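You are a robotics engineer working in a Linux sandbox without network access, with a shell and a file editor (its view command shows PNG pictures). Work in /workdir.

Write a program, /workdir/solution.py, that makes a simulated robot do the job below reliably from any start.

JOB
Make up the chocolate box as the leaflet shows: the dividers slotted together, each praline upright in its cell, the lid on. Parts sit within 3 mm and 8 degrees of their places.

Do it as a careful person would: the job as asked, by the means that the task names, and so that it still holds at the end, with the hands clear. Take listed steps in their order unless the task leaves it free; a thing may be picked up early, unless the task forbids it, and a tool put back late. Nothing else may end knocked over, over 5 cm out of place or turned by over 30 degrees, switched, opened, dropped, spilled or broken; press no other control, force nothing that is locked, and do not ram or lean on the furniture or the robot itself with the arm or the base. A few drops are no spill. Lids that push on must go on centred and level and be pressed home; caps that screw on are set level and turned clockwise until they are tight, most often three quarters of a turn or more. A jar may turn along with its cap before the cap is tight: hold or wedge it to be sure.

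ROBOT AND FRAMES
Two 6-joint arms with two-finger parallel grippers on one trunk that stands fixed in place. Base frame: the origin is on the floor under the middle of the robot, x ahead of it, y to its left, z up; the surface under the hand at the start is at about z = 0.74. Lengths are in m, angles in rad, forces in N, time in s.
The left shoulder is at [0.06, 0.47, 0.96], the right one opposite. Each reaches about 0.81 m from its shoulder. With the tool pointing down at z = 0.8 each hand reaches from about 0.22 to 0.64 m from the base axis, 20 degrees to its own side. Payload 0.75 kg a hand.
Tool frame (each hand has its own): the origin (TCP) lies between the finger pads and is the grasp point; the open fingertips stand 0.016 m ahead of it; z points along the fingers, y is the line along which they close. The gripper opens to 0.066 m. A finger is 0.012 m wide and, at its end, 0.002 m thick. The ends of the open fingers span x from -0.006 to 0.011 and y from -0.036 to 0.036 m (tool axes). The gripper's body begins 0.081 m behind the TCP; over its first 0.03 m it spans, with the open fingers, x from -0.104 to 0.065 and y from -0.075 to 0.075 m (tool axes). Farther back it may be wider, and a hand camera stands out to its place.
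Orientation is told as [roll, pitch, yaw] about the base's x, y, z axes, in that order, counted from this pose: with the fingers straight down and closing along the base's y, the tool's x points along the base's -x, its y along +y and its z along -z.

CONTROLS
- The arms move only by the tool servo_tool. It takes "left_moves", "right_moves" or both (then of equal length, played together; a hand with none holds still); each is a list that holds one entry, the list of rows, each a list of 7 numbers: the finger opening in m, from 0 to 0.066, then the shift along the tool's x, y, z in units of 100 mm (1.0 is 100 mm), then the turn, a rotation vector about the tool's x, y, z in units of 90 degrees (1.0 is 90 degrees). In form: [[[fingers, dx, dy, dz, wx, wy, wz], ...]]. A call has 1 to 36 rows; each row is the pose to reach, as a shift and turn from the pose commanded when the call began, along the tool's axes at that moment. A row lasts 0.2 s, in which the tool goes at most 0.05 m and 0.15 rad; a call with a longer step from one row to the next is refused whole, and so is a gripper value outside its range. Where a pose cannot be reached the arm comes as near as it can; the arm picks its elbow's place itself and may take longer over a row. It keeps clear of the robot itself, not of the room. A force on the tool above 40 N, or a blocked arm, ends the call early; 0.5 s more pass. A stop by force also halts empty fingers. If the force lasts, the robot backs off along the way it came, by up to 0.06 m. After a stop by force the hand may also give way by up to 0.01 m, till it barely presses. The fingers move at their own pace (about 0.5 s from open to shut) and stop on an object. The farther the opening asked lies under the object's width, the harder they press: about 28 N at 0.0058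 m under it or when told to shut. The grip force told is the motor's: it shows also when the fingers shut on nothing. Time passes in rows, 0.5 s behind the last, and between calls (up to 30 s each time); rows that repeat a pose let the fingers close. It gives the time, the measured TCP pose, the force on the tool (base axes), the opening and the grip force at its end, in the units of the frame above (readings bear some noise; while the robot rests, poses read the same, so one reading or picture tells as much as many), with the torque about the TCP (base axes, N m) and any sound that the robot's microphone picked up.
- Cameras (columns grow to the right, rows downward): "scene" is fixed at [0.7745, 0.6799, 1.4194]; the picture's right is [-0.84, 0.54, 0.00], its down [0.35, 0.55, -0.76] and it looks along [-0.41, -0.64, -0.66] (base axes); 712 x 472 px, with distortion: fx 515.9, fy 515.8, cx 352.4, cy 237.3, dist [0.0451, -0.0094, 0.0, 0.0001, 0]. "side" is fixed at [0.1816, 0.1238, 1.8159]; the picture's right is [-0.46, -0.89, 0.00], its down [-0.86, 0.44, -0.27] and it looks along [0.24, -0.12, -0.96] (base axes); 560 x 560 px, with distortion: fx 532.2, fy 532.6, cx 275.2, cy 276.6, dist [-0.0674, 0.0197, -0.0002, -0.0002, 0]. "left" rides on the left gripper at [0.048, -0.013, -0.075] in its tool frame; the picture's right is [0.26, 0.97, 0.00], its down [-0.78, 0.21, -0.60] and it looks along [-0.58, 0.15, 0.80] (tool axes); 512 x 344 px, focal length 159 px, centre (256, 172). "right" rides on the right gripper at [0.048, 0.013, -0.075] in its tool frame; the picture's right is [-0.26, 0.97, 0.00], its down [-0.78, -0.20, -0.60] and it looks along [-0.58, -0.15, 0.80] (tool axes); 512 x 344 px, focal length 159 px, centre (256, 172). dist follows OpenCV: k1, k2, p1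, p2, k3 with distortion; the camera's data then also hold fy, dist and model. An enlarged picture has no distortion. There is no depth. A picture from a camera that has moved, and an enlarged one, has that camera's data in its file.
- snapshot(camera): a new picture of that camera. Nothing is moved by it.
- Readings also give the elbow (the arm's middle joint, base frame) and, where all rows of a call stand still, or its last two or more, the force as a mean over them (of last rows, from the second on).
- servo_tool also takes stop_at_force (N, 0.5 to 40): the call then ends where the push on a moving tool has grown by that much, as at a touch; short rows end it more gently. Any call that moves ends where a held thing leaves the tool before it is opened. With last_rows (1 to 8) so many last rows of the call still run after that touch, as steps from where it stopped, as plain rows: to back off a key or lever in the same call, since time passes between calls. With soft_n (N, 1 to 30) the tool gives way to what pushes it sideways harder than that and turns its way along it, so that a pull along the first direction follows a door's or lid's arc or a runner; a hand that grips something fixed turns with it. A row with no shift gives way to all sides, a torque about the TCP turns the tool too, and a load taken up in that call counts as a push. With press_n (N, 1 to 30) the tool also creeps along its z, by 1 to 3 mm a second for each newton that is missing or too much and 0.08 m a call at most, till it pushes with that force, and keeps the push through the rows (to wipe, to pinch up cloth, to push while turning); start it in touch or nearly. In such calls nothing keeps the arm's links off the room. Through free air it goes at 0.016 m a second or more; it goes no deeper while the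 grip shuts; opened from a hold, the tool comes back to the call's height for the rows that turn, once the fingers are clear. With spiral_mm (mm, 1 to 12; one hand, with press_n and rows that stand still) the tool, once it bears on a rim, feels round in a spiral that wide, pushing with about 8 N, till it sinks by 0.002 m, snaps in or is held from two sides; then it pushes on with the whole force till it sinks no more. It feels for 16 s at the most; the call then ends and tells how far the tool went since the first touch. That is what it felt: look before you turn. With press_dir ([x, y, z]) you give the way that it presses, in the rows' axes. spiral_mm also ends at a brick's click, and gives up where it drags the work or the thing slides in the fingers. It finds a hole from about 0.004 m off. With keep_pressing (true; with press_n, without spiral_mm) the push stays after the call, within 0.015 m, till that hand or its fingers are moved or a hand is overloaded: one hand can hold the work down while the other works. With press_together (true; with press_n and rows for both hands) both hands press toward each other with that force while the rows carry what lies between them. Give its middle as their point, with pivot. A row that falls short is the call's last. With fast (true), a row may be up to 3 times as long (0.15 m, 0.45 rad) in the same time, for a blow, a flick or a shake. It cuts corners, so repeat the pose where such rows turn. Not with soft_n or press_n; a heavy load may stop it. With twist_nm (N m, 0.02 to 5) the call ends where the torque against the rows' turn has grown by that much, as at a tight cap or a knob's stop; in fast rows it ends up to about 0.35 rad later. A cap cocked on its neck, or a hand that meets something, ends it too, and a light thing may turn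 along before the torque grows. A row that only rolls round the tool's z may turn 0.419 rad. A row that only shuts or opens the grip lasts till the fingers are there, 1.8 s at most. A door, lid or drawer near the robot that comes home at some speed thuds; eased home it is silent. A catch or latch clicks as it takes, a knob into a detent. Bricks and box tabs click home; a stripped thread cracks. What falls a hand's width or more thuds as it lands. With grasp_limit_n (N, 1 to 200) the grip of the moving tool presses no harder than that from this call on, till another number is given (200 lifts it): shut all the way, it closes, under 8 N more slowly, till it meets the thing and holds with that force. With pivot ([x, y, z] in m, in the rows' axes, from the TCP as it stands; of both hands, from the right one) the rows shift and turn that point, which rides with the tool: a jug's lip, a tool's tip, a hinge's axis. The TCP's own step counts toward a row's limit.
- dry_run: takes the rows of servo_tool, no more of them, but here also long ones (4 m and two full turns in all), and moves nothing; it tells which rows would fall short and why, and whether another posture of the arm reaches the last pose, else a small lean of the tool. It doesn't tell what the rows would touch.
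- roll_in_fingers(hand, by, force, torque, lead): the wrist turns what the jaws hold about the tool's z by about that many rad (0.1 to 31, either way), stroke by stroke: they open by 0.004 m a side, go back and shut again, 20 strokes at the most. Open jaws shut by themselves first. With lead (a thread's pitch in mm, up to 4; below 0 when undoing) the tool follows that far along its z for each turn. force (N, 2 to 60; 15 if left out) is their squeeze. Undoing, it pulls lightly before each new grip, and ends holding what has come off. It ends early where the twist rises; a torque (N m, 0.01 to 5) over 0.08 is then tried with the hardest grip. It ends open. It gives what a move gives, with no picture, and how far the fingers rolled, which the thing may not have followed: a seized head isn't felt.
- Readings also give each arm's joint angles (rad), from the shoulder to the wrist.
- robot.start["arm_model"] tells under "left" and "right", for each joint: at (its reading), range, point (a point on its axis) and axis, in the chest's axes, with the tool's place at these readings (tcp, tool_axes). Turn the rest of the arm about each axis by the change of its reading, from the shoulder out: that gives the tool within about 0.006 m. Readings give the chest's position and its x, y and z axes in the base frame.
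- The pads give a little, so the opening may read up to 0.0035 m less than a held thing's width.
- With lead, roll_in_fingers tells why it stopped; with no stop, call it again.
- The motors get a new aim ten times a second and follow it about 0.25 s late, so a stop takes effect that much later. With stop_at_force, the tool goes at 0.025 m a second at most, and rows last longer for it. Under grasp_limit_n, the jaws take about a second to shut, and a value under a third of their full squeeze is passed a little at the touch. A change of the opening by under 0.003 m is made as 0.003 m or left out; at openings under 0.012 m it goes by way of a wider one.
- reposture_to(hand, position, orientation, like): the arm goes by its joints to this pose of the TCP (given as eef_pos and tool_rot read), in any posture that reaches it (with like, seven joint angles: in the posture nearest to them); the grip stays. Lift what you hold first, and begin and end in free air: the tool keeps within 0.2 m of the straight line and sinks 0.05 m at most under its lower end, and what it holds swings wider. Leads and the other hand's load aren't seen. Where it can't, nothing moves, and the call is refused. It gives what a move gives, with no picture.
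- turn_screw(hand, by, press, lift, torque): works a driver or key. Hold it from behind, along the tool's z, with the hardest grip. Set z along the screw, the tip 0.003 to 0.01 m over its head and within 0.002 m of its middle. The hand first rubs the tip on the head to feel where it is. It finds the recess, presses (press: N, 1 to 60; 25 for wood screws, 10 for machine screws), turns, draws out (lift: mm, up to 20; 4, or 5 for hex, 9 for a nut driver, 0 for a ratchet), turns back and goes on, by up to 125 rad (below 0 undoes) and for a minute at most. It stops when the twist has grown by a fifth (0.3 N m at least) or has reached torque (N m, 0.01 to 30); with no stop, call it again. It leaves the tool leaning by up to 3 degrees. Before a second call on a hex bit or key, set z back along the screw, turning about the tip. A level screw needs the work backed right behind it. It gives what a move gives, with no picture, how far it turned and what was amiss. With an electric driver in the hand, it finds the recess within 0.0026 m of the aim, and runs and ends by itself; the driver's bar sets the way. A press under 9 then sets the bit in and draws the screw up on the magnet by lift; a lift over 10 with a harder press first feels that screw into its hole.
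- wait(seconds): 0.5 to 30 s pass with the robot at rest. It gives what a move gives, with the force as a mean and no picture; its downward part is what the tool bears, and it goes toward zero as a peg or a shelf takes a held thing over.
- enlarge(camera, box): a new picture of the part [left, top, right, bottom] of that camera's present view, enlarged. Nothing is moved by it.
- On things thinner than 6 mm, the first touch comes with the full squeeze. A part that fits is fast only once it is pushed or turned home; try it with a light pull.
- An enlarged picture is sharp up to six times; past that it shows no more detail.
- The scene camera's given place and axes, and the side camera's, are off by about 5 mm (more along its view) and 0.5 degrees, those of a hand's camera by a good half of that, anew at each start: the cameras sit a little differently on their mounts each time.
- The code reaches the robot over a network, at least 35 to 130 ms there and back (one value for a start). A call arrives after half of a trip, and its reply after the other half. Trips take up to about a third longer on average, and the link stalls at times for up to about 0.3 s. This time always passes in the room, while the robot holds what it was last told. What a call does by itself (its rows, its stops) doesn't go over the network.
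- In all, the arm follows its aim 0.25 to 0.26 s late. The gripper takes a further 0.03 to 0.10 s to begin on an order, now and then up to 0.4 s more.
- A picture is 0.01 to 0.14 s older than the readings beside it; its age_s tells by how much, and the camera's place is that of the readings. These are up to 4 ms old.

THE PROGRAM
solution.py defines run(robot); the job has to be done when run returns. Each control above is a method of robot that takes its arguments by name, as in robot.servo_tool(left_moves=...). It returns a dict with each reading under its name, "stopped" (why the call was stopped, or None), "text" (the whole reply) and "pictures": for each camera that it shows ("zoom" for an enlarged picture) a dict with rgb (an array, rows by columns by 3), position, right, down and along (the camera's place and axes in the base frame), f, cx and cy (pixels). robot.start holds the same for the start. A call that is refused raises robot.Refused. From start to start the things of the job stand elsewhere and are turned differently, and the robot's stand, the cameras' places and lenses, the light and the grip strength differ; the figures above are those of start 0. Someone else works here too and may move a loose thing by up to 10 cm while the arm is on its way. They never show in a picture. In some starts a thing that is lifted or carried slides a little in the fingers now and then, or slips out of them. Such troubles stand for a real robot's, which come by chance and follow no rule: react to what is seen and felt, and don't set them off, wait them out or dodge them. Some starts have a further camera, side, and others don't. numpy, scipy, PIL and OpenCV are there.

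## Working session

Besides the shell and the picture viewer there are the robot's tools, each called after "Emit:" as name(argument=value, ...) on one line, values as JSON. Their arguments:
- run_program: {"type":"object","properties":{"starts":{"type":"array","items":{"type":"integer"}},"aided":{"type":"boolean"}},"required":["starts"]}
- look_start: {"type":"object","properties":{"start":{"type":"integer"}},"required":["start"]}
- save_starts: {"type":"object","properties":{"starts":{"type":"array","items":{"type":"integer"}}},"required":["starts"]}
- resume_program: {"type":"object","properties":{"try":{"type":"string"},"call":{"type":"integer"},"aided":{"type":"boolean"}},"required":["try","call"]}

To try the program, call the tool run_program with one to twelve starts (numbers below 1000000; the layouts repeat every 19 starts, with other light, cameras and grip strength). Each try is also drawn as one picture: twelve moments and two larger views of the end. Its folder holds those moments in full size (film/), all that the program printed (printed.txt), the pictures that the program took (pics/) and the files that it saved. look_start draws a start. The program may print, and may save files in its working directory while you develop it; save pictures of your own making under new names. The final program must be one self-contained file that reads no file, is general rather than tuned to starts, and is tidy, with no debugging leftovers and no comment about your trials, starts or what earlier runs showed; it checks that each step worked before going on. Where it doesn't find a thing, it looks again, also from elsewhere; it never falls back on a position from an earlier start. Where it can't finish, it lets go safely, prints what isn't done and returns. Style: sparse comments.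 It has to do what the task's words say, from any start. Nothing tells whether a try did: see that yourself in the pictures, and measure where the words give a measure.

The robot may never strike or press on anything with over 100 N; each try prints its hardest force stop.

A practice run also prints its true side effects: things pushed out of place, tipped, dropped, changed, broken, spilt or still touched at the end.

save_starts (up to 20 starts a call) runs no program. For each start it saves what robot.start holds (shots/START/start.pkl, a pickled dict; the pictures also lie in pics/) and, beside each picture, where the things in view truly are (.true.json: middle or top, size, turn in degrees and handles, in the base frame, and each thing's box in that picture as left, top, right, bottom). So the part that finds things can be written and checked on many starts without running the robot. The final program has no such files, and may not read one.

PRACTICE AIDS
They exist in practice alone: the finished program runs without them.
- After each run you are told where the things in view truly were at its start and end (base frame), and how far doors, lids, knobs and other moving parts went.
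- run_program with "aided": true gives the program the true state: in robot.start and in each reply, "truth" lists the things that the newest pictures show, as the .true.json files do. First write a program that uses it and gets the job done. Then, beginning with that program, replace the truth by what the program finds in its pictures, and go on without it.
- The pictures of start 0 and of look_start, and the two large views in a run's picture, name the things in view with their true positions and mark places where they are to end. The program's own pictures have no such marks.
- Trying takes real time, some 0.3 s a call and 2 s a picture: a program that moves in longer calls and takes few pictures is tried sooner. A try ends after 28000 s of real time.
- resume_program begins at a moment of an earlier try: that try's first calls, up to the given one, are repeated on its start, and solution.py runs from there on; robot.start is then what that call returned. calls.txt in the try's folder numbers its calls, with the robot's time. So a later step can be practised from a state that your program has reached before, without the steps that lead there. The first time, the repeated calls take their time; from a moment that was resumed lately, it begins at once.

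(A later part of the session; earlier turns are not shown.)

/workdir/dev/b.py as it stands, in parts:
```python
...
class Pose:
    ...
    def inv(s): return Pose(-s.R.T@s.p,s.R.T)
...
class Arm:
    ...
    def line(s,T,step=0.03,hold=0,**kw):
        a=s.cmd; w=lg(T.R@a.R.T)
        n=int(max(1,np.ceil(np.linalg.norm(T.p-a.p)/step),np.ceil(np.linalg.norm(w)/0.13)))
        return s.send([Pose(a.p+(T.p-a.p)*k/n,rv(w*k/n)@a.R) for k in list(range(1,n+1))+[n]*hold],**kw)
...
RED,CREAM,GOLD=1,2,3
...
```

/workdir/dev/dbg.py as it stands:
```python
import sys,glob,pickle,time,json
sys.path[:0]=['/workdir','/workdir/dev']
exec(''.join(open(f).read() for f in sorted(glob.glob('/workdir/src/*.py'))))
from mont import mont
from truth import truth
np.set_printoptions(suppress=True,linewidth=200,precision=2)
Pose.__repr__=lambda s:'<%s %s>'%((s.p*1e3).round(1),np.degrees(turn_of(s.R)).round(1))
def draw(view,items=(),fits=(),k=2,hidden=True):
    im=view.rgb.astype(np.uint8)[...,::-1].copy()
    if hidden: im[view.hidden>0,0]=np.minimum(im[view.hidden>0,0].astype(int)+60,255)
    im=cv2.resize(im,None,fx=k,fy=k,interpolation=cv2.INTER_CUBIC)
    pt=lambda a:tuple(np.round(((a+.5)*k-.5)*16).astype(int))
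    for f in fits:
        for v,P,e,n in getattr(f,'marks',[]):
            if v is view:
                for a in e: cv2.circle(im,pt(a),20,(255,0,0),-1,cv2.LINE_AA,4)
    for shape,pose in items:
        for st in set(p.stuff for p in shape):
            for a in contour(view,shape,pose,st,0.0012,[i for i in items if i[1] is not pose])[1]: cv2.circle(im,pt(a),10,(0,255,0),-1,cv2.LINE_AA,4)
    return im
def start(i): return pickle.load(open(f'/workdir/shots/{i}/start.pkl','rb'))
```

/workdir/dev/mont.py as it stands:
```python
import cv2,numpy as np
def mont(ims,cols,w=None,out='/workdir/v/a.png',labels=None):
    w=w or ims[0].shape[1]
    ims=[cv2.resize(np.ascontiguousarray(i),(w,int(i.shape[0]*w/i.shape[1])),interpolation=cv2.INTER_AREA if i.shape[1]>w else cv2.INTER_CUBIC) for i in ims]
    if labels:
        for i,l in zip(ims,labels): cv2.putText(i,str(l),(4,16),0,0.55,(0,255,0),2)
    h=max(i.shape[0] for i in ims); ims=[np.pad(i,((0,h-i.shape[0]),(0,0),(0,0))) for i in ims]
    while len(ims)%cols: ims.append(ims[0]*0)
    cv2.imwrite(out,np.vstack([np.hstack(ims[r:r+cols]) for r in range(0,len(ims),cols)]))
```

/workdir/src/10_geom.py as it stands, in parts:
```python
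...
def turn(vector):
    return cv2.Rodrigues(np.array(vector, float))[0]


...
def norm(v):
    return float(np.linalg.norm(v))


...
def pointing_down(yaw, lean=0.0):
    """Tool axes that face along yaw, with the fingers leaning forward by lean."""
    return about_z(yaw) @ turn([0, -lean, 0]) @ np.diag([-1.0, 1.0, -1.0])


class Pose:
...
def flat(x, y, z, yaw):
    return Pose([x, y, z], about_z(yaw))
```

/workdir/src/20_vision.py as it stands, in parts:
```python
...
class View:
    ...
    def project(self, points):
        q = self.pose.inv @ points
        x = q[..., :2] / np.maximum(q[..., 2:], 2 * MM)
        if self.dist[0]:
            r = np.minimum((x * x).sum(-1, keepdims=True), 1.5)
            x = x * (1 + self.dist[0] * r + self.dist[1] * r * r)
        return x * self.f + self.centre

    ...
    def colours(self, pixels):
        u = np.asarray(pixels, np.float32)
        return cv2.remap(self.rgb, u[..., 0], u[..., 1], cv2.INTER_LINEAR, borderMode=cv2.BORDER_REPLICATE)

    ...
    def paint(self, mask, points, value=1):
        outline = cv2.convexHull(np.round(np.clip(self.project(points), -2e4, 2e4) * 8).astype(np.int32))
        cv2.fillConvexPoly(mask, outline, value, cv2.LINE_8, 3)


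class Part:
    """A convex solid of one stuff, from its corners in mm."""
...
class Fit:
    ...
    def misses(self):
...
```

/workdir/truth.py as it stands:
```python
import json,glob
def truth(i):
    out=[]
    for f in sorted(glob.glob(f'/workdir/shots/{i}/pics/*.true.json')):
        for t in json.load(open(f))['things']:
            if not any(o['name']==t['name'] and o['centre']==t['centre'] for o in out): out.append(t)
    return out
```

View /workdir/v/a.png

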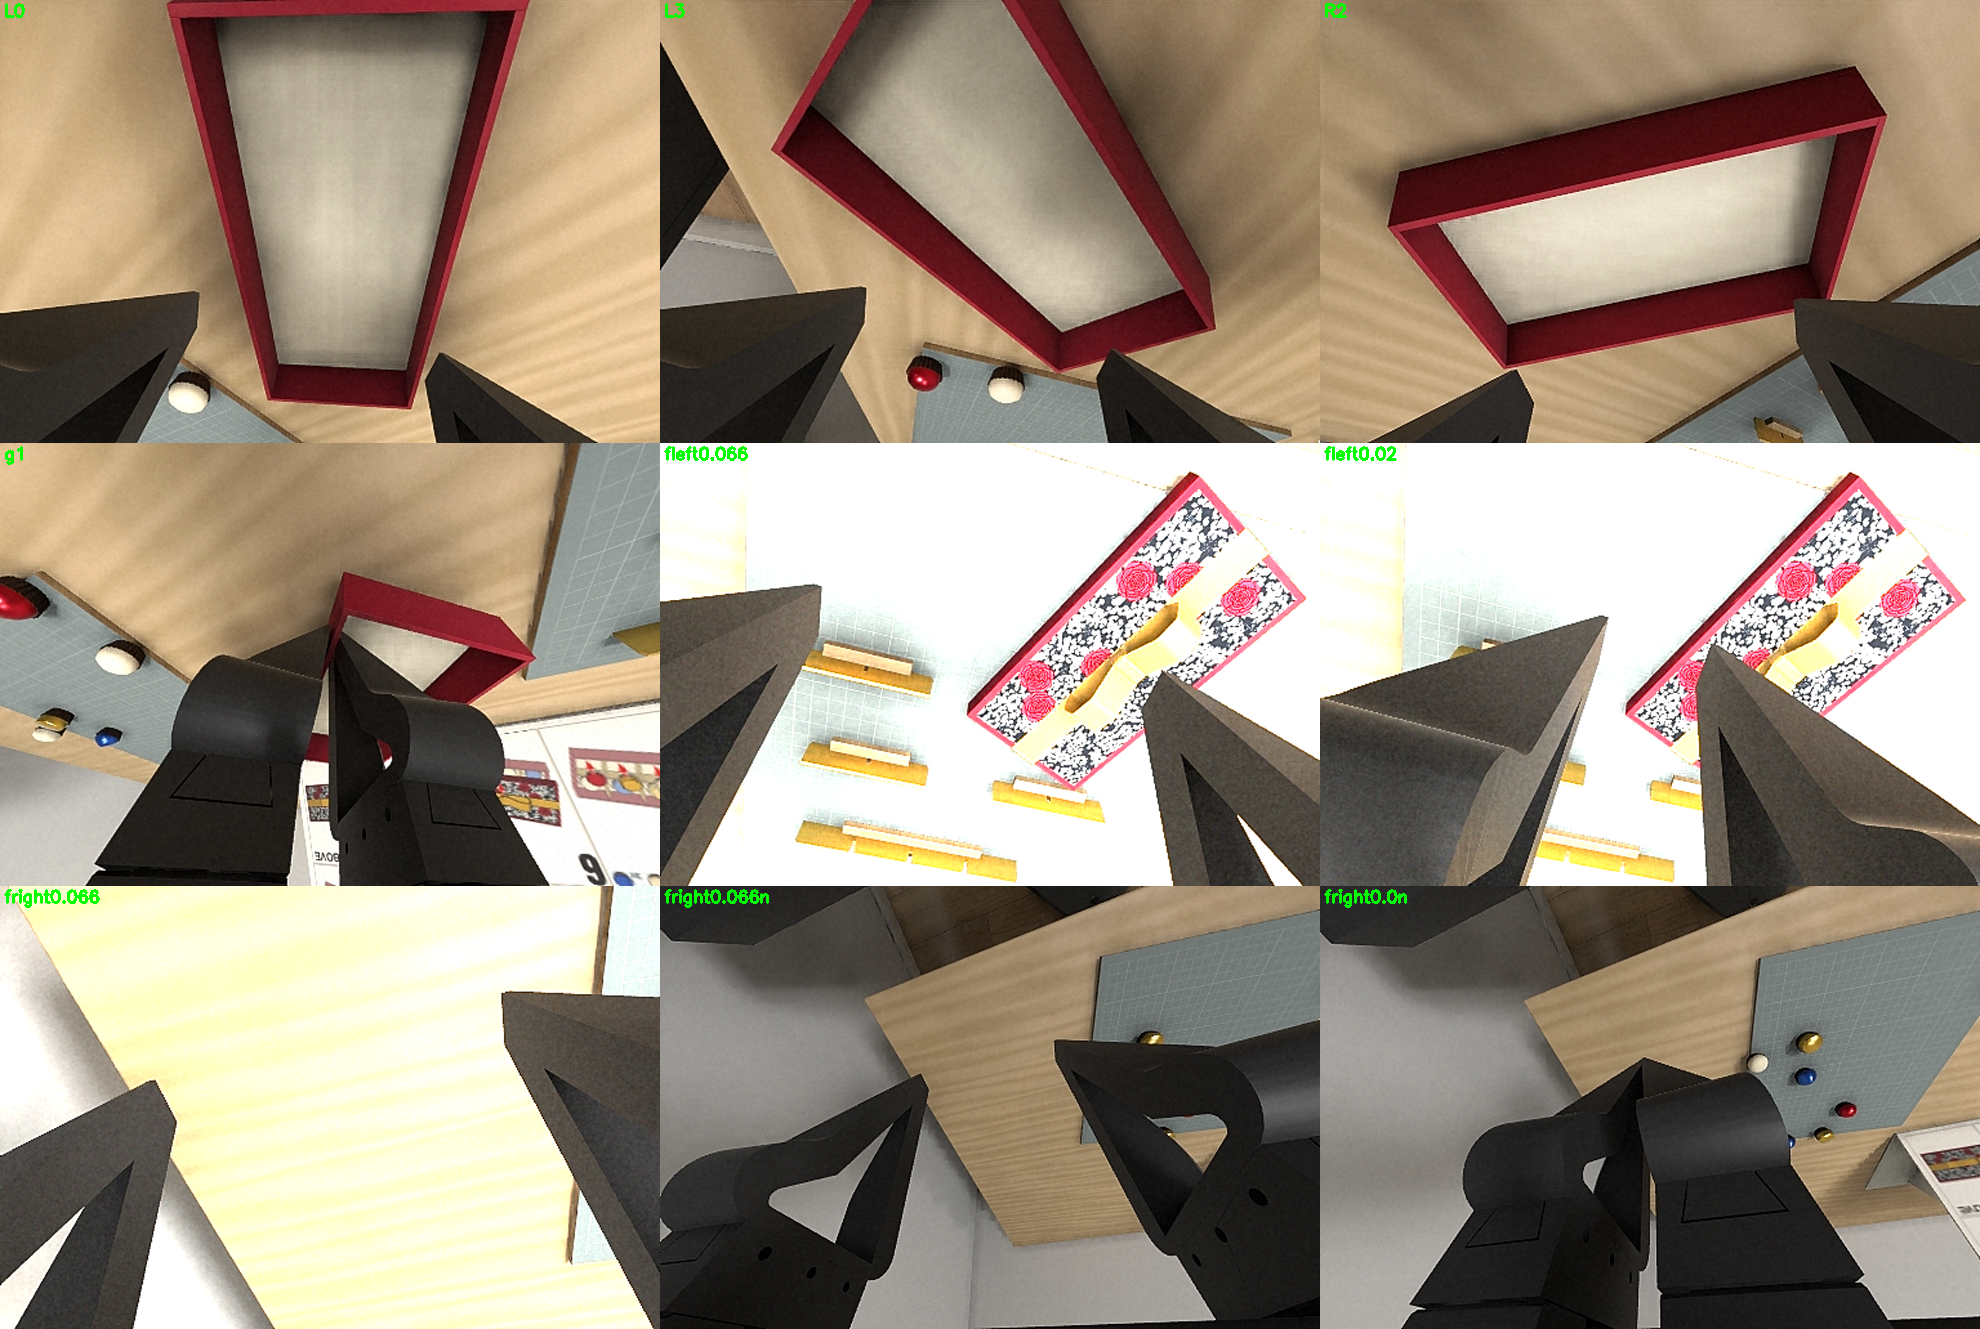

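```bash
cd /workdir/dev && cat > t7.py <<'E'
from dbg import *
mount={(4,'left'):([2.59,.51,-1.17],[.12,-.08,.03]),(4,'right'):([-3.05,.6,-2.38],[.16,.16,.03]),(9,'left'):([1.59,-.67,-.94],[0,.05,-.03]),(9,'right'):([-2,.49,-2.39],[-.19,.35,.03]),(17,'left'):([.64,2.1,-1.15],[-.04,.14,-.04]),(17,'right'):([-.32,1.62,-.99],[.13,-.05,-.06])}
IM=[]
for (st,side),(mp,mr) in mount.items():
    Z=pickle.load(open(f'../runs/007_start{st}/z.pkl','rb')); s0=start(st)
    X=Pose(s0[side+'_eef_pos'],Rotation.from_euler('xyz',s0[side+'_tool_rot']).as_matrix()@pointing_down(0)).inv@View(s0['pictures'][side]).pose
    if side!='right': continue
    for g in (0.066,0.02):
        v=View(Z[f'f{side}{g}']); v.pose=Pose(X.p+np.array(mp)*MM,turn(np.array(mr)*DEG)@X.R)
        for s in (-1,1):
            # rectify onto the finger's inner plane
            xs,zs=np.meshgrid(np.arange(-25,25,.125),np.arange(-25,25,.125))
            P=np.dstack([xs,xs*0+s*g*500,zs])*MM
            im=np.clip(v.colours(v.project(P))*2.0,0,255).astype(np.uint8)[...,::-1].copy()
            for k in range(-20,25,5):
                c=(0,0,255) if k==0 else (0,200,0)
                cv2.line(im,((k+25)*8,0),((k+25)*8,400),c,1); cv2.line(im,(0,(k+25)*8),(400,(k+25)*8),c,1)
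            IM.append(im)
mont(IM,4)
E
python3 t7.py
```

```text
(no output)
```

View /workdir/v/a.png

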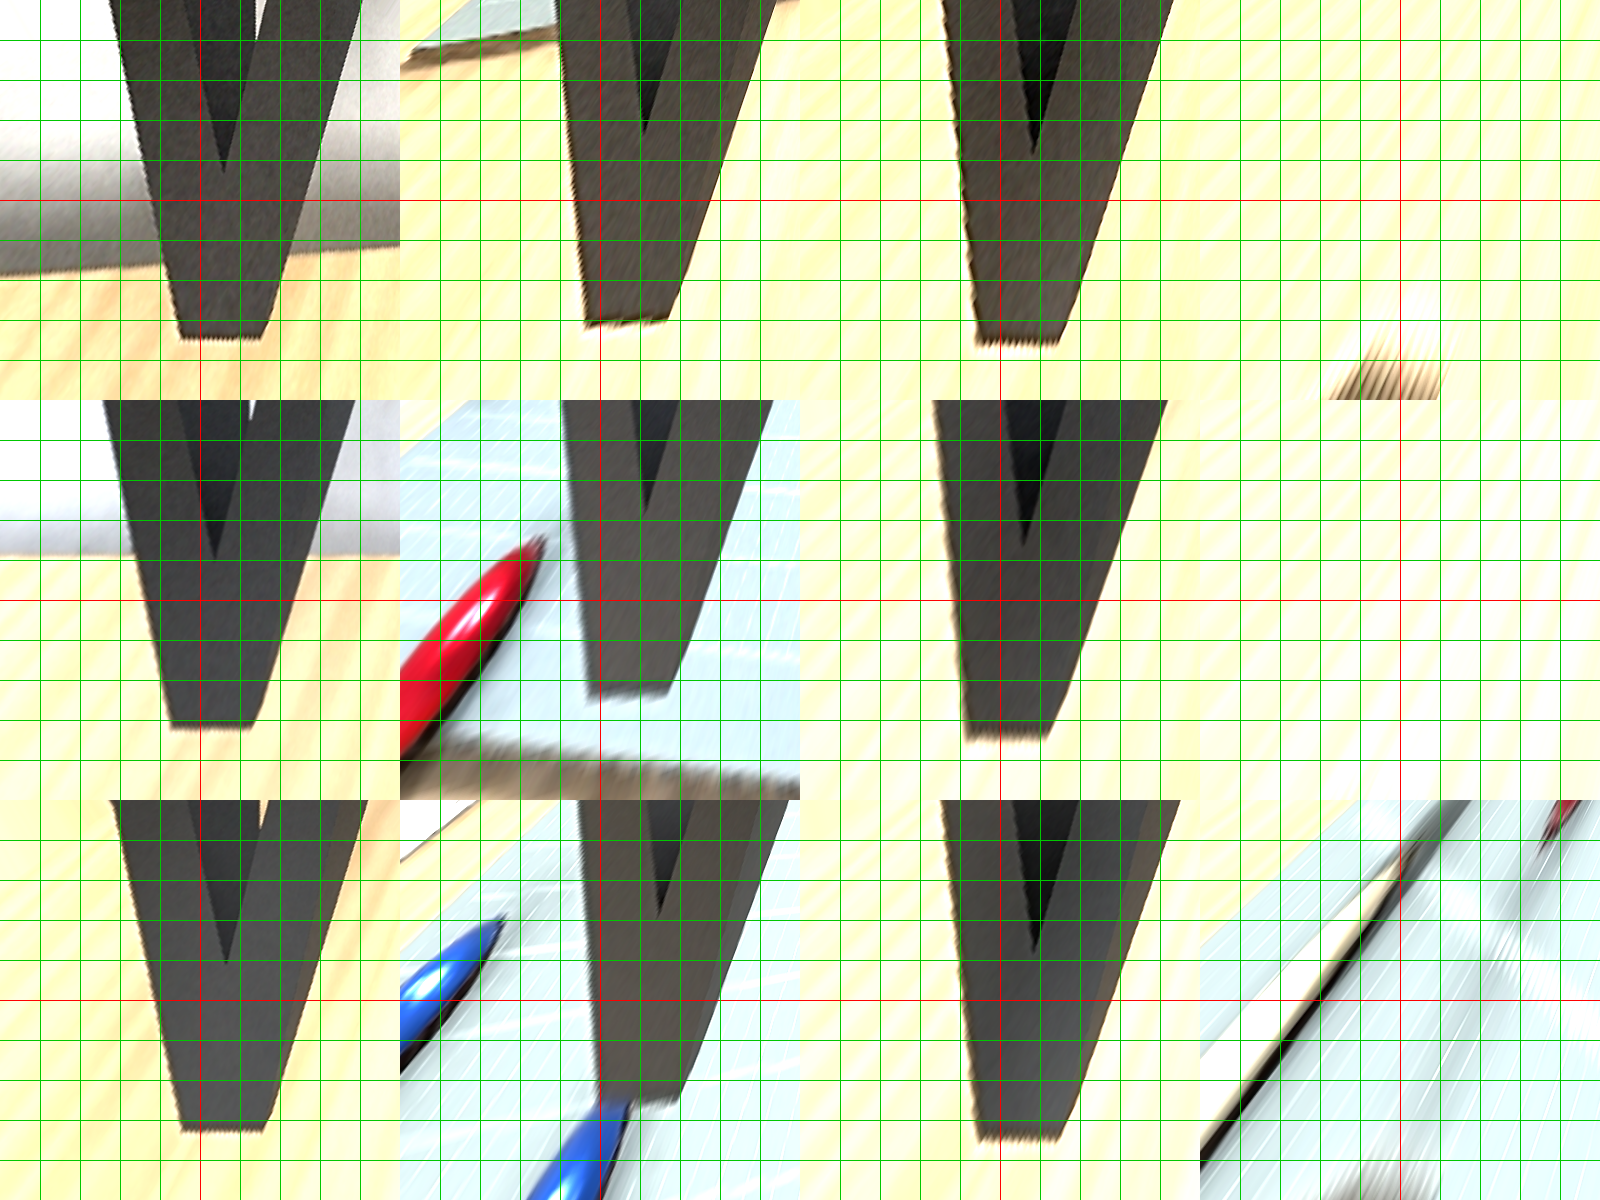

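```bash
cd /workdir/dev && cat > t6.py <<'E'
from dbg import *
mount={(4,'left'):([2.59,.51,-1.17],[.12,-.08,.03]),(4,'right'):([-3.05,.6,-2.38],[.16,.16,.03]),(9,'left'):([1.59,-.67,-.94],[0,.05,-.03]),(9,'right'):([-2,.49,-2.39],[-.19,.35,.03]),(17,'left'):([.64,2.1,-1.15],[-.04,.14,-.04]),(17,'right'):([-.32,1.62,-.99],[.13,-.05,-.06])}
def tips(g,x):
    t,a,b,c,T,b2,w=x; x0,x1=2.55-w,2.55+w
    return [Part([(xx,s*(g/2+y),16) for xx in (x0,x1) for y in (0,t)]+[(x0-a,s*(g/2+c),-14),(x1+b,s*(g/2+c),-14),(x0-a,s*(g/2+T),-14),(x1+b2,s*(g/2+T),-14)],DARK) for s in (-1,1)]
D={}
for (st,side),(mp,mr) in mount.items():
    Z=pickle.load(open(f'../runs/007_start{st}/z.pkl','rb')); s0=start(st)
    X=Pose(s0[side+'_eef_pos'],Rotation.from_euler('xyz',s0[side+'_tool_rot']).as_matrix()@pointing_down(0)).inv@View(s0['pictures'][side]).pose
    D[st,side]=[]
    for g in (0.066,0.04,0.02):
        v=View(Z[f'f{side}{g}']); v.pose=Pose(X.p+np.array(mp)*MM,turn(np.array(mr)*DEG)@X.R)
        v.hidden[:]=1
        for s in (-1,1): v.paint(v.hidden,np.array([(x,s*(g*500+y),z) for x in (-12,16) for y in (-5,10) for z in (4,22)])*MM,0)
        D[st,side].append((v,min(g*1e3,65.9)))
def cost(x,show=False):
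    r=[]
    for k,vs in D.items():
        for v,g in vs:
            f=Fit([v],tips(g,x),Pose(),[DARK],[.004]*3+[1e-4]*3,reach=(3,1.5),step=0.7*MM) if g>60 else None
            if f: p=f.pose
            f=Fit([v],tips(g,x),p,[DARK],[1e-6]*6,reach=(1,),step=0.7*MM); m=f.misses()[1]*1e3
            r.append(np.mean(np.minimum(np.abs(m),.6)))
            if show and g>60: print(k,p,round(f.share,2),r[-1]); IM.append(draw(v,[(tips(g,x),p)],[f],1))
    return np.mean(r)
from scipy.optimize import minimize
x0=np.array([1.5,9,9,1.2,12,9,5.15])
s=minimize(cost,x0,method='Nelder-Mead',options=dict(maxfev=260,initial_simplex=np.vstack([x0,x0+np.diag([.7,1.5,1.5,.7,1.5,1.5,.3])])))
IM=[];print(s.x,cost(s.x,True)); mont(IM,3,w=660)
E
time python3 t6.py
```

```text
(4, 'left') <[-0.5  0.5 -0.3] [-0.  0.  0.]> 0.94 0.11213419498152818
(4, 'right') <[0.2 0.3 0.8] [-0.  0.  0.]> 1.0 0.05379922159966631
(9, 'left') <[ 0.9  0.4 -0.2] [-0. -0.  0.]> 0.98 0.045565575611571665
(9, 'right') <[-0.5  0.7 -1.3] [ 0.  0. -0.]> 0.99 0.03165681383621502
(17, 'left') <[ 0.4  0.6 -0.2] [-0. -0.  0.]> 0.97 0.05724308520172344
(17, 'right') <[ 0.8  0.6 -0.7] [ 0. -0. -0.]> 0.99 0.06164258141684429
[ 1.44  8.84  7.18  2.14 14.7   5.85  5.08] 0.08171906266783219
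real	0m21.524s
user	0m21.515s
sys	0m0.168s
```

View /workdir/v/a.png

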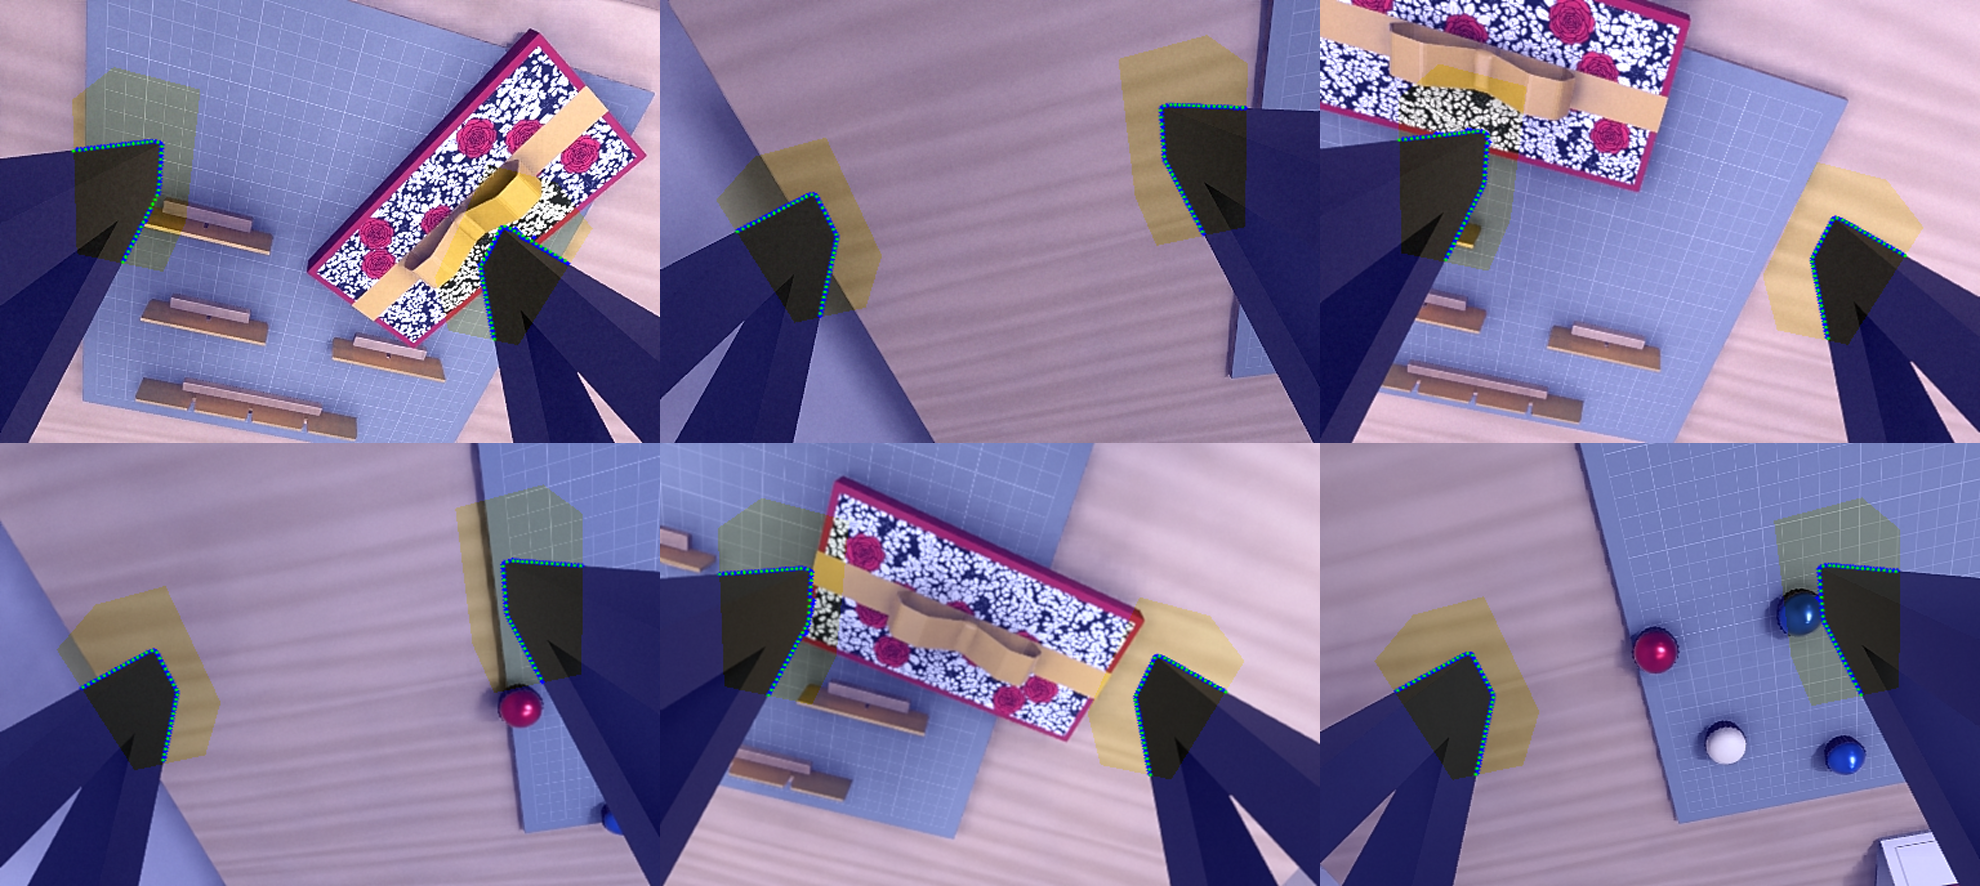

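```bash
cd /workdir/dev && cat > t8.py <<'E'
from dbg import *
def block(x0,x1,y0,y1,z0,z1,stuff): return Part([(x,y,z) for x in (x0,x1) for y in (y0,y1) for z in (z0,z1)],stuff)
Z=pickle.load(open('../runs/007_start4/z.pkl','rb')); s0=start(4)
T={t['name']:t for t in truth(4)}; t=T['chocolate box lid']; print(t)
IM=[]
vs=[View(Z['fleft0.066'])]
Z6=pickle.load(open('../runs/006_start15/z.pkl','rb')); t15={t['name']:t for t in truth(15)}['chocolate box lid']
for v,t in ((vs[0],t),(View(Z6['lid1']),t15),(View(Z6['short divider0']),t15)):
  G=flat(*t['centre'][:2],0.746,t['yaw']*DEG)
  for H in (14,16,18,20,22):
    S=[block(-84,84,-44,44,0,H,RED),block(-80,80,-40,40,H,H+.1,OTHER),block(-84.1,84.1,-10,10,0,H+.2,GOLD),block(-40,40,-10,10,H,38,GOLD)]
    f=Fit([v],S,G,[RED],[.02,.02,.02,.05,.05,.1],reach=(20,12,6,3,2,1)); print(H,f.pose,round(f.share,2),np.abs(f.misses()[1]).mean()*1e3)
    if H==18:
        IM.append(draw(v,[(S,f.pose)],[f],2))
        xs,ys=np.meshgrid(np.arange(-100,100,.2),np.arange(-66,66,.2))
        im=v.colours(v.project(f.pose@(np.dstack([xs,ys,xs*0+H])*MM))).astype(np.uint8)[...,::-1].copy()
        for k in range(-90,100,10): cv2.line(im,((k+100)*5,0),((k+100)*5,660),(0,200,0),1); cv2.line(im,(0,(k+66)*5),(1000,(k+66)*5),(0,200,0),1)
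        IM.append(im)
mont(IM,2,w=900)
E
python3 t8.py
```

```text
{'name': 'chocolate box lid', 'centre': [0.363, 0.488, 0.765], 'size': [0.168, 0.088, 0.038], 'yaw': -29.0, 'tilt': 0, 'foot_top_z': [0.746, 0.784], 'box': [324, 99, 402, 169]}
14 <[375.  489.9 751.4] [  1.4  -3.3 -25.9]> 0.86 0.20080309008306732
16 <[375.4 490.4 749. ] [  0.9  -3.5 -26. ]> 0.86 0.2519265468624914
18 <[375.3 490.1 747.2] [  1.3  -3.4 -26. ]> 0.68 0.40345224556041764
20 <[375.4 490.1 745.3] [  1.3  -3.4 -26. ]> 0.67 0.5293328698051424
22 <[375.6 490.1 743.3] [  1.3  -3.4 -26. ]> 0.67 0.6526156645631398
14 <[347.  439.7 746. ] [  1.5  -0.5 -88.7]> 0.77 0.161541293109072
16 <[347.  439.7 744. ] [  1.5  -0.5 -88.7]> 0.77 0.1616026661132324
18 <[347.  439.8 742. ] [  1.5  -0.5 -88.7]> 0.77 0.161554187075318
20 <[347.1 439.8 740. ] [  1.5  -0.5 -88.7]> 0.77 0.16162620762388707
22 <[347.1 439.8 738. ] [  1.5  -0.5 -88.7]> 0.77 0.1616360138390027
14 <[344.7 436.9 746.3] [  0.8  -1.1 -88.9]> 0.92 0.29428809130126726
16 <[344.8 436.9 744.3] [  0.8  -1.1 -88.9]> 0.92 0.2922749189738047
18 <[344.8 436.8 742.3] [  0.8  -1.1 -88.9]> 0.92 0.2943347130929751
20 <[344.9 436.8 740.3] [  0.8  -1.1 -88.9]> 0.92 0.29433286883630505
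22 <[344.9 436.8 738.3] [  0.8  -1.1 -88.9]> 0.92 0.2934960020590594
```

View /workdir/v/a.png

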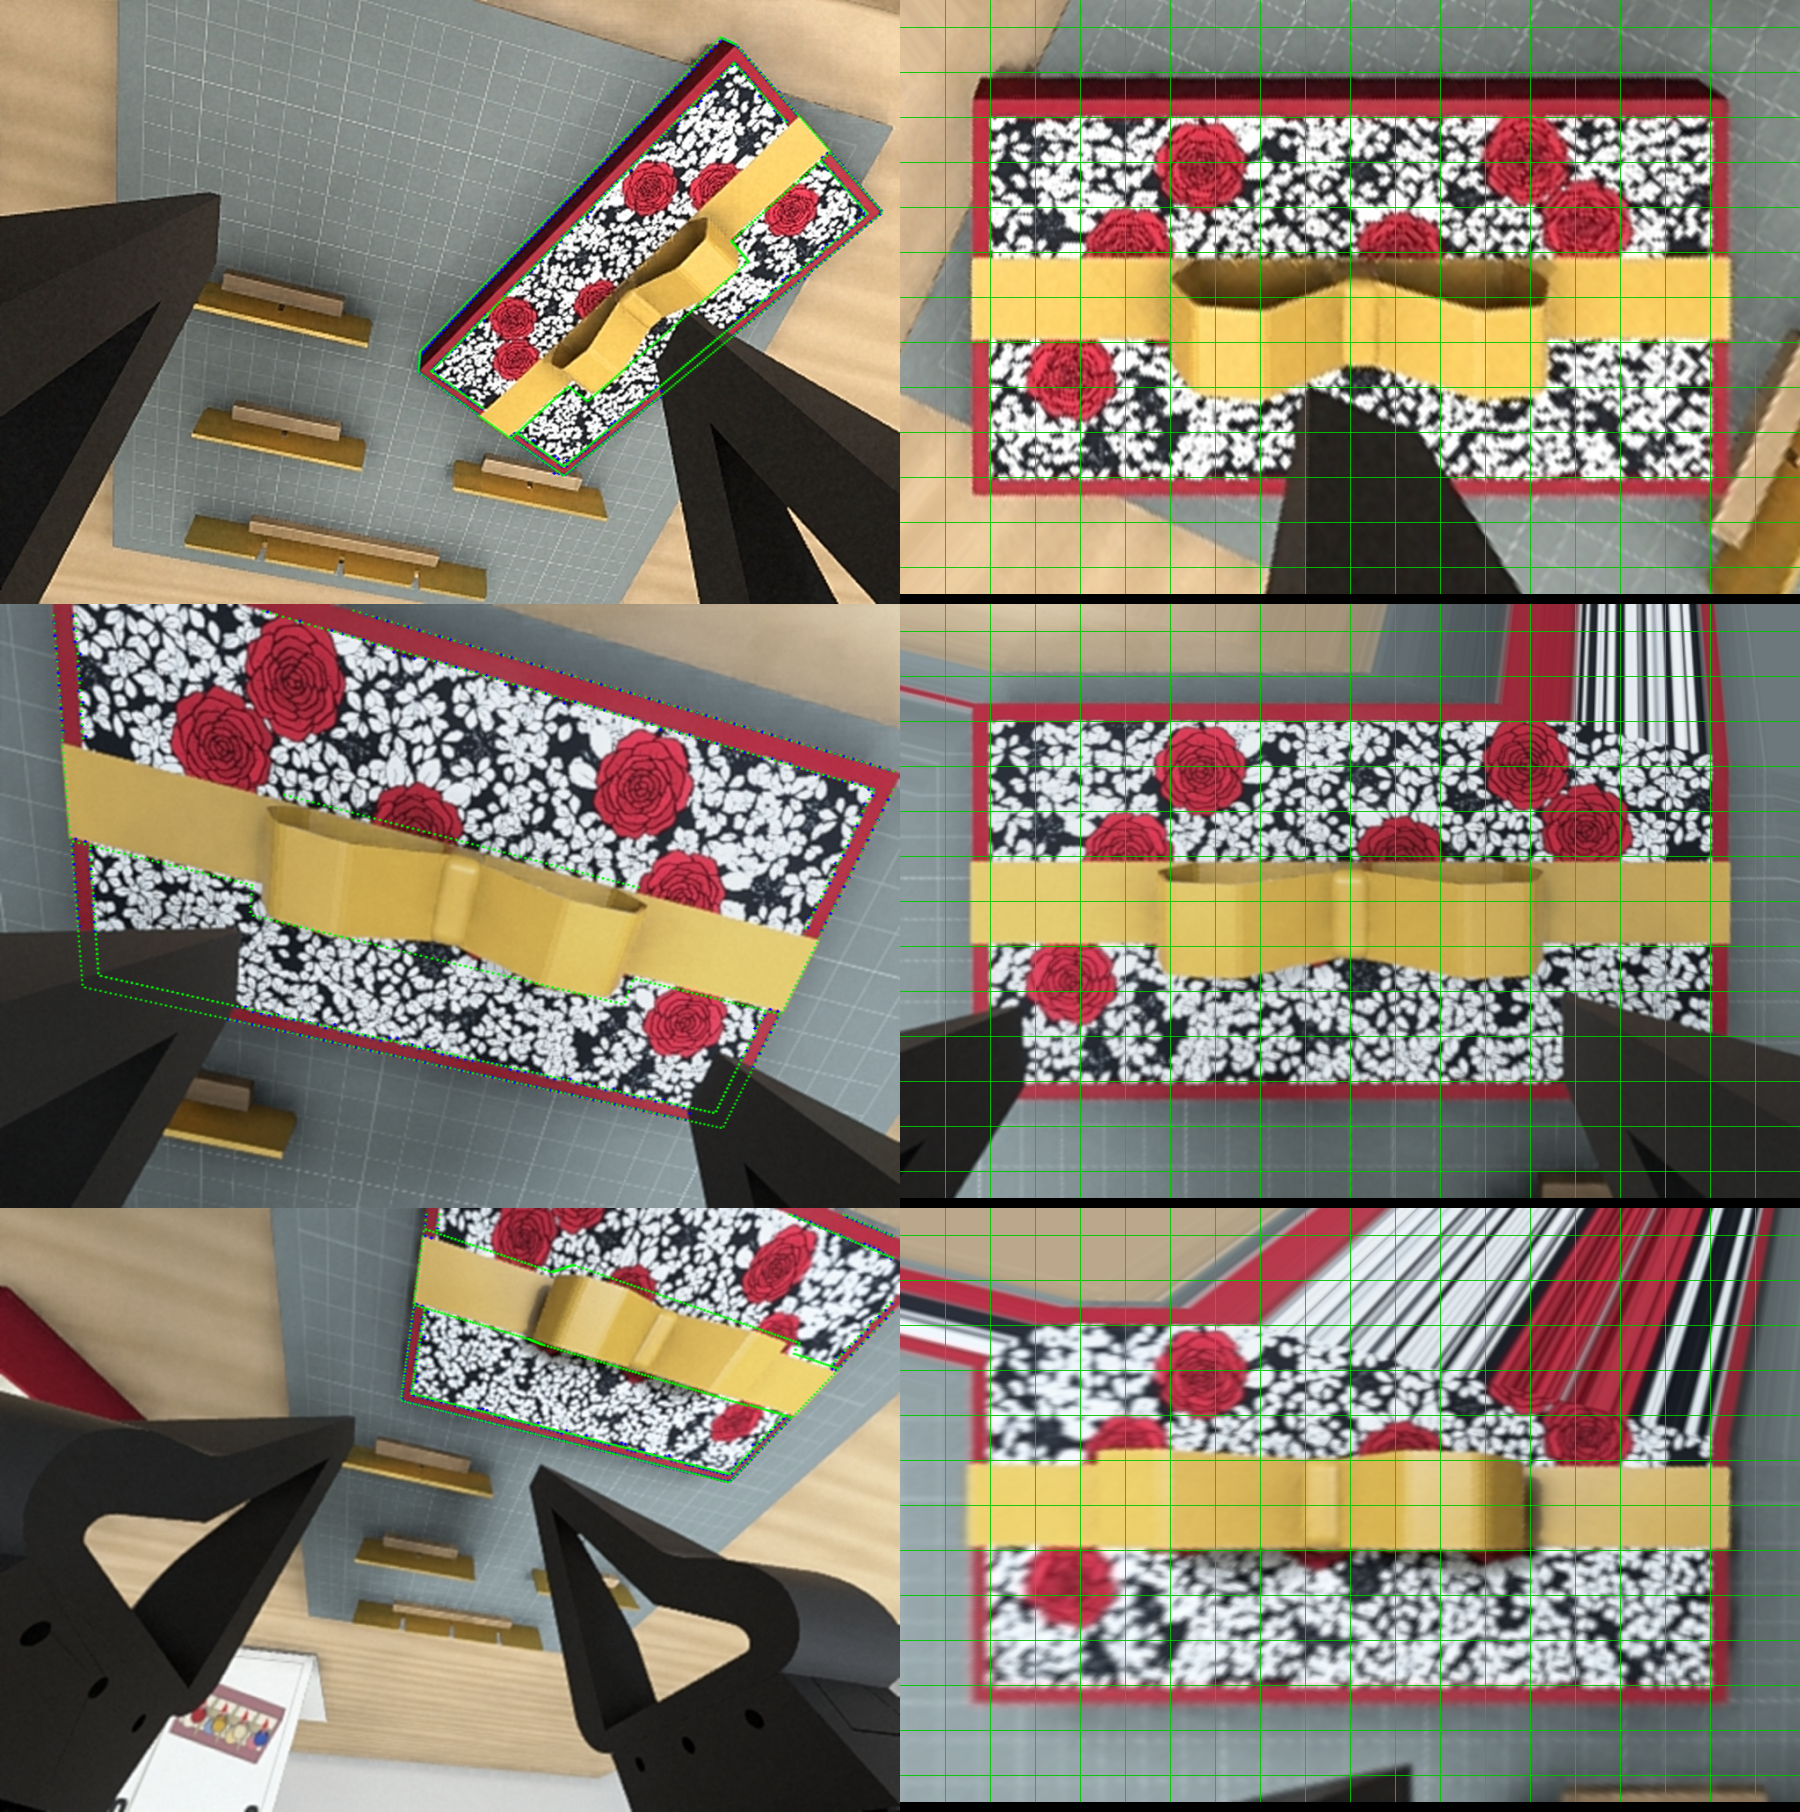

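```bash
cd /workdir/dev && cat > u1.py <<'E'
from dbg import *
names=set()
for i in range(19):
    T=truth(i); names|={t['name'] for t in T}
    g=lambda n:[t for t in T if t['name']==n]
    L=np.array([.06,.47]); Rr=np.array([.06,-.47])
    d=lambda t,s:norm(np.array(t['centre'][:2])-s)
    lo=g('long divider')[0]; b=g('chocolate box')[0]; lid=g('chocolate box lid')[0]
    lf=[t for t in T if 'leaf' in t['name']]
    pr=[t for t in T if 'praline' in t['name']]
    print(i,'box',b['centre'][:2],b['yaw'],'L%.2f R%.2f'%(d(b,L),d(b,Rr)),'| long',lo['centre'][:2],lo['yaw'],'%.3f'%d(lo,L),'| shorts',['%.2f'%d(t,L) for t in g('short divider')],'| lid %.2f'%d(lid,L),lid['yaw'],'| pr %.2f-%.2f maxx %.2f'%(min(d(t,Rr) for t in pr),max(d(t,Rr) for t in pr),max(t['centre'][0] for t in pr)),len(pr),[(t['centre'][:2],t['yaw']) for t in lf])
print(names,lf)
E
python3 u1.py
```

```text
0 box [0.457, 0.015] -112.0 L0.60 R0.63 | long [0.558, 0.288] -102.0 0.530 | shorts ['0.45', '0.47', '0.41'] | lid 0.32 -102.0 | pr 0.30-0.58 maxx 0.58 8 []
1 box [0.522, 0.037] 97.0 L0.63 R0.69 | long [0.621, 0.271] -90.0 0.595 | shorts ['0.51', '0.55', '0.49'] | lid 0.37 -96.0 | pr 0.37-0.56 maxx 0.56 8 []
2 box [0.465, 0.044] -91.0 L0.59 R0.65 | long [0.55, 0.292] -90.0 0.521 | shorts ['0.43', '0.47', '0.42'] | lid 0.34 93.0 | pr 0.29-0.56 maxx 0.59 8 []
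3 box [0.515, 0.121] 157.0 L0.57 R0.75 | long [0.574, 0.383] -86.0 0.521 | shorts ['0.44', '0.47', '0.41'] | lid 0.31 -86.0 | pr 0.31-0.60 maxx 0.56 8 []
4 box [0.498, 0.15] 138.0 L0.54 R0.76 | long [0.539, 0.391] -93.0 0.485 | shorts ['0.41', '0.42', '0.36'] | lid 0.30 -29.0 | pr 0.40-0.62 maxx 0.59 8 []
5 box [0.491, 0.096] -26.0 L0.57 R0.71 | long [0.571, 0.342] -87.0 0.527 | shorts ['0.44', '0.48', '0.42'] | lid 0.32 -174.0 | pr 0.28-0.69 maxx 0.60 8 []
6 box [0.502, 0.14] -114.0 L0.55 R0.75 | long [0.613, 0.37] -90.0 0.562 | shorts ['0.48', '0.50', '0.44'] | lid 0.35 91.0 | pr 0.34-0.68 maxx 0.66 8 []
7 box [0.497, 0.159] -170.0 L0.54 R0.77 | long [0.563, 0.4] -89.0 0.508 | shorts ['0.43', '0.45', '0.39'] | lid 0.26 88.0 | pr 0.42-0.72 maxx 0.62 8 []
8 box [0.507, 0.097] -91.0 L0.58 R0.72 | long [0.558, 0.419] -80.0 0.501 | shorts ['0.42', '0.45', '0.39'] | lid 0.33 91.0 | pr 0.36-0.70 maxx 0.60 8 []
9 box [0.505, 0.096] 133.0 L0.58 R0.72 | long [0.573, 0.339] -91.0 0.529 | shorts ['0.45', '0.47', '0.42'] | lid 0.31 -91.0 | pr 0.40-0.55 maxx 0.58 8 []
10 box [0.496, 0.033] 158.0 L0.62 R0.67 | long [0.563, 0.32] -90.0 0.525 | shorts ['0.44', '0.47', '0.42'] | lid 0.30 73.0 | pr 0.27-0.59 maxx 0.57 8 []
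11 box [0.428, 0.139] -126.0 L0.49 R0.71 | long [0.517, 0.431] -79.0 0.459 | shorts ['0.37', '0.41', '0.35'] | lid 0.25 91.0 | pr 0.32-0.69 maxx 0.56 8 []
12 box [0.456, 0.142] 141.0 L0.51 R0.73 | long [0.567, 0.371] -90.0 0.517 | shorts ['0.44', '0.46', '0.40'] | lid 0.30 -90.0 | pr 0.38-0.64 maxx 0.61 8 []
13 box [0.482, 0.147] 25.0 L0.53 R0.75 | long [0.575, 0.392] -90.0 0.521 | shorts ['0.45', '0.46', '0.40'] | lid 0.33 72.0 | pr 0.35-0.65 maxx 0.60 8 []
14 box [0.506, 0.0] 168.0 L0.65 R0.65 | long [0.562, 0.222] -90.0 0.560 | shorts ['0.46', '0.52', '0.47'] | lid 0.37 84.0 | pr 0.29-0.58 maxx 0.58 8 []
15 box [0.475, 0.146] -54.0 L0.53 R0.74 | long [0.563, 0.42] -90.0 0.505 | shorts ['0.43', '0.44', '0.38'] | lid 0.29 -90.0 | pr 0.42-0.65 maxx 0.57 8 []
16 box [0.522, 0.086] 147.0 L0.60 R0.72 | long [0.551, 0.313] -99.0 0.515 | shorts ['0.44', '0.45', '0.40'] | lid 0.32 -135.0 | pr 0.39-0.57 maxx 0.57 8 []
17 box [0.468, 0.045] -76.0 L0.59 R0.66 | long [0.515, 0.274] -90.0 0.495 | shorts ['0.40', '0.45', '0.41'] | lid 0.32 83.0 | pr 0.34-0.55 maxx 0.52 8 []
18 box [0.489, 0.162] 78.0 L0.53 R0.76 | long [0.556, 0.43] -89.0 0.498 | shorts ['0.43', '0.43', '0.37'] | lid 0.30 -101.0 | pr 0.34-0.65 maxx 0.56 8 []
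{'chocolate box lid', 'chocolate box parts board', 'blue praline', 'long divider', 'white praline', 'short divider', 'gold praline', 'red praline', 'chocolate box'} []
```

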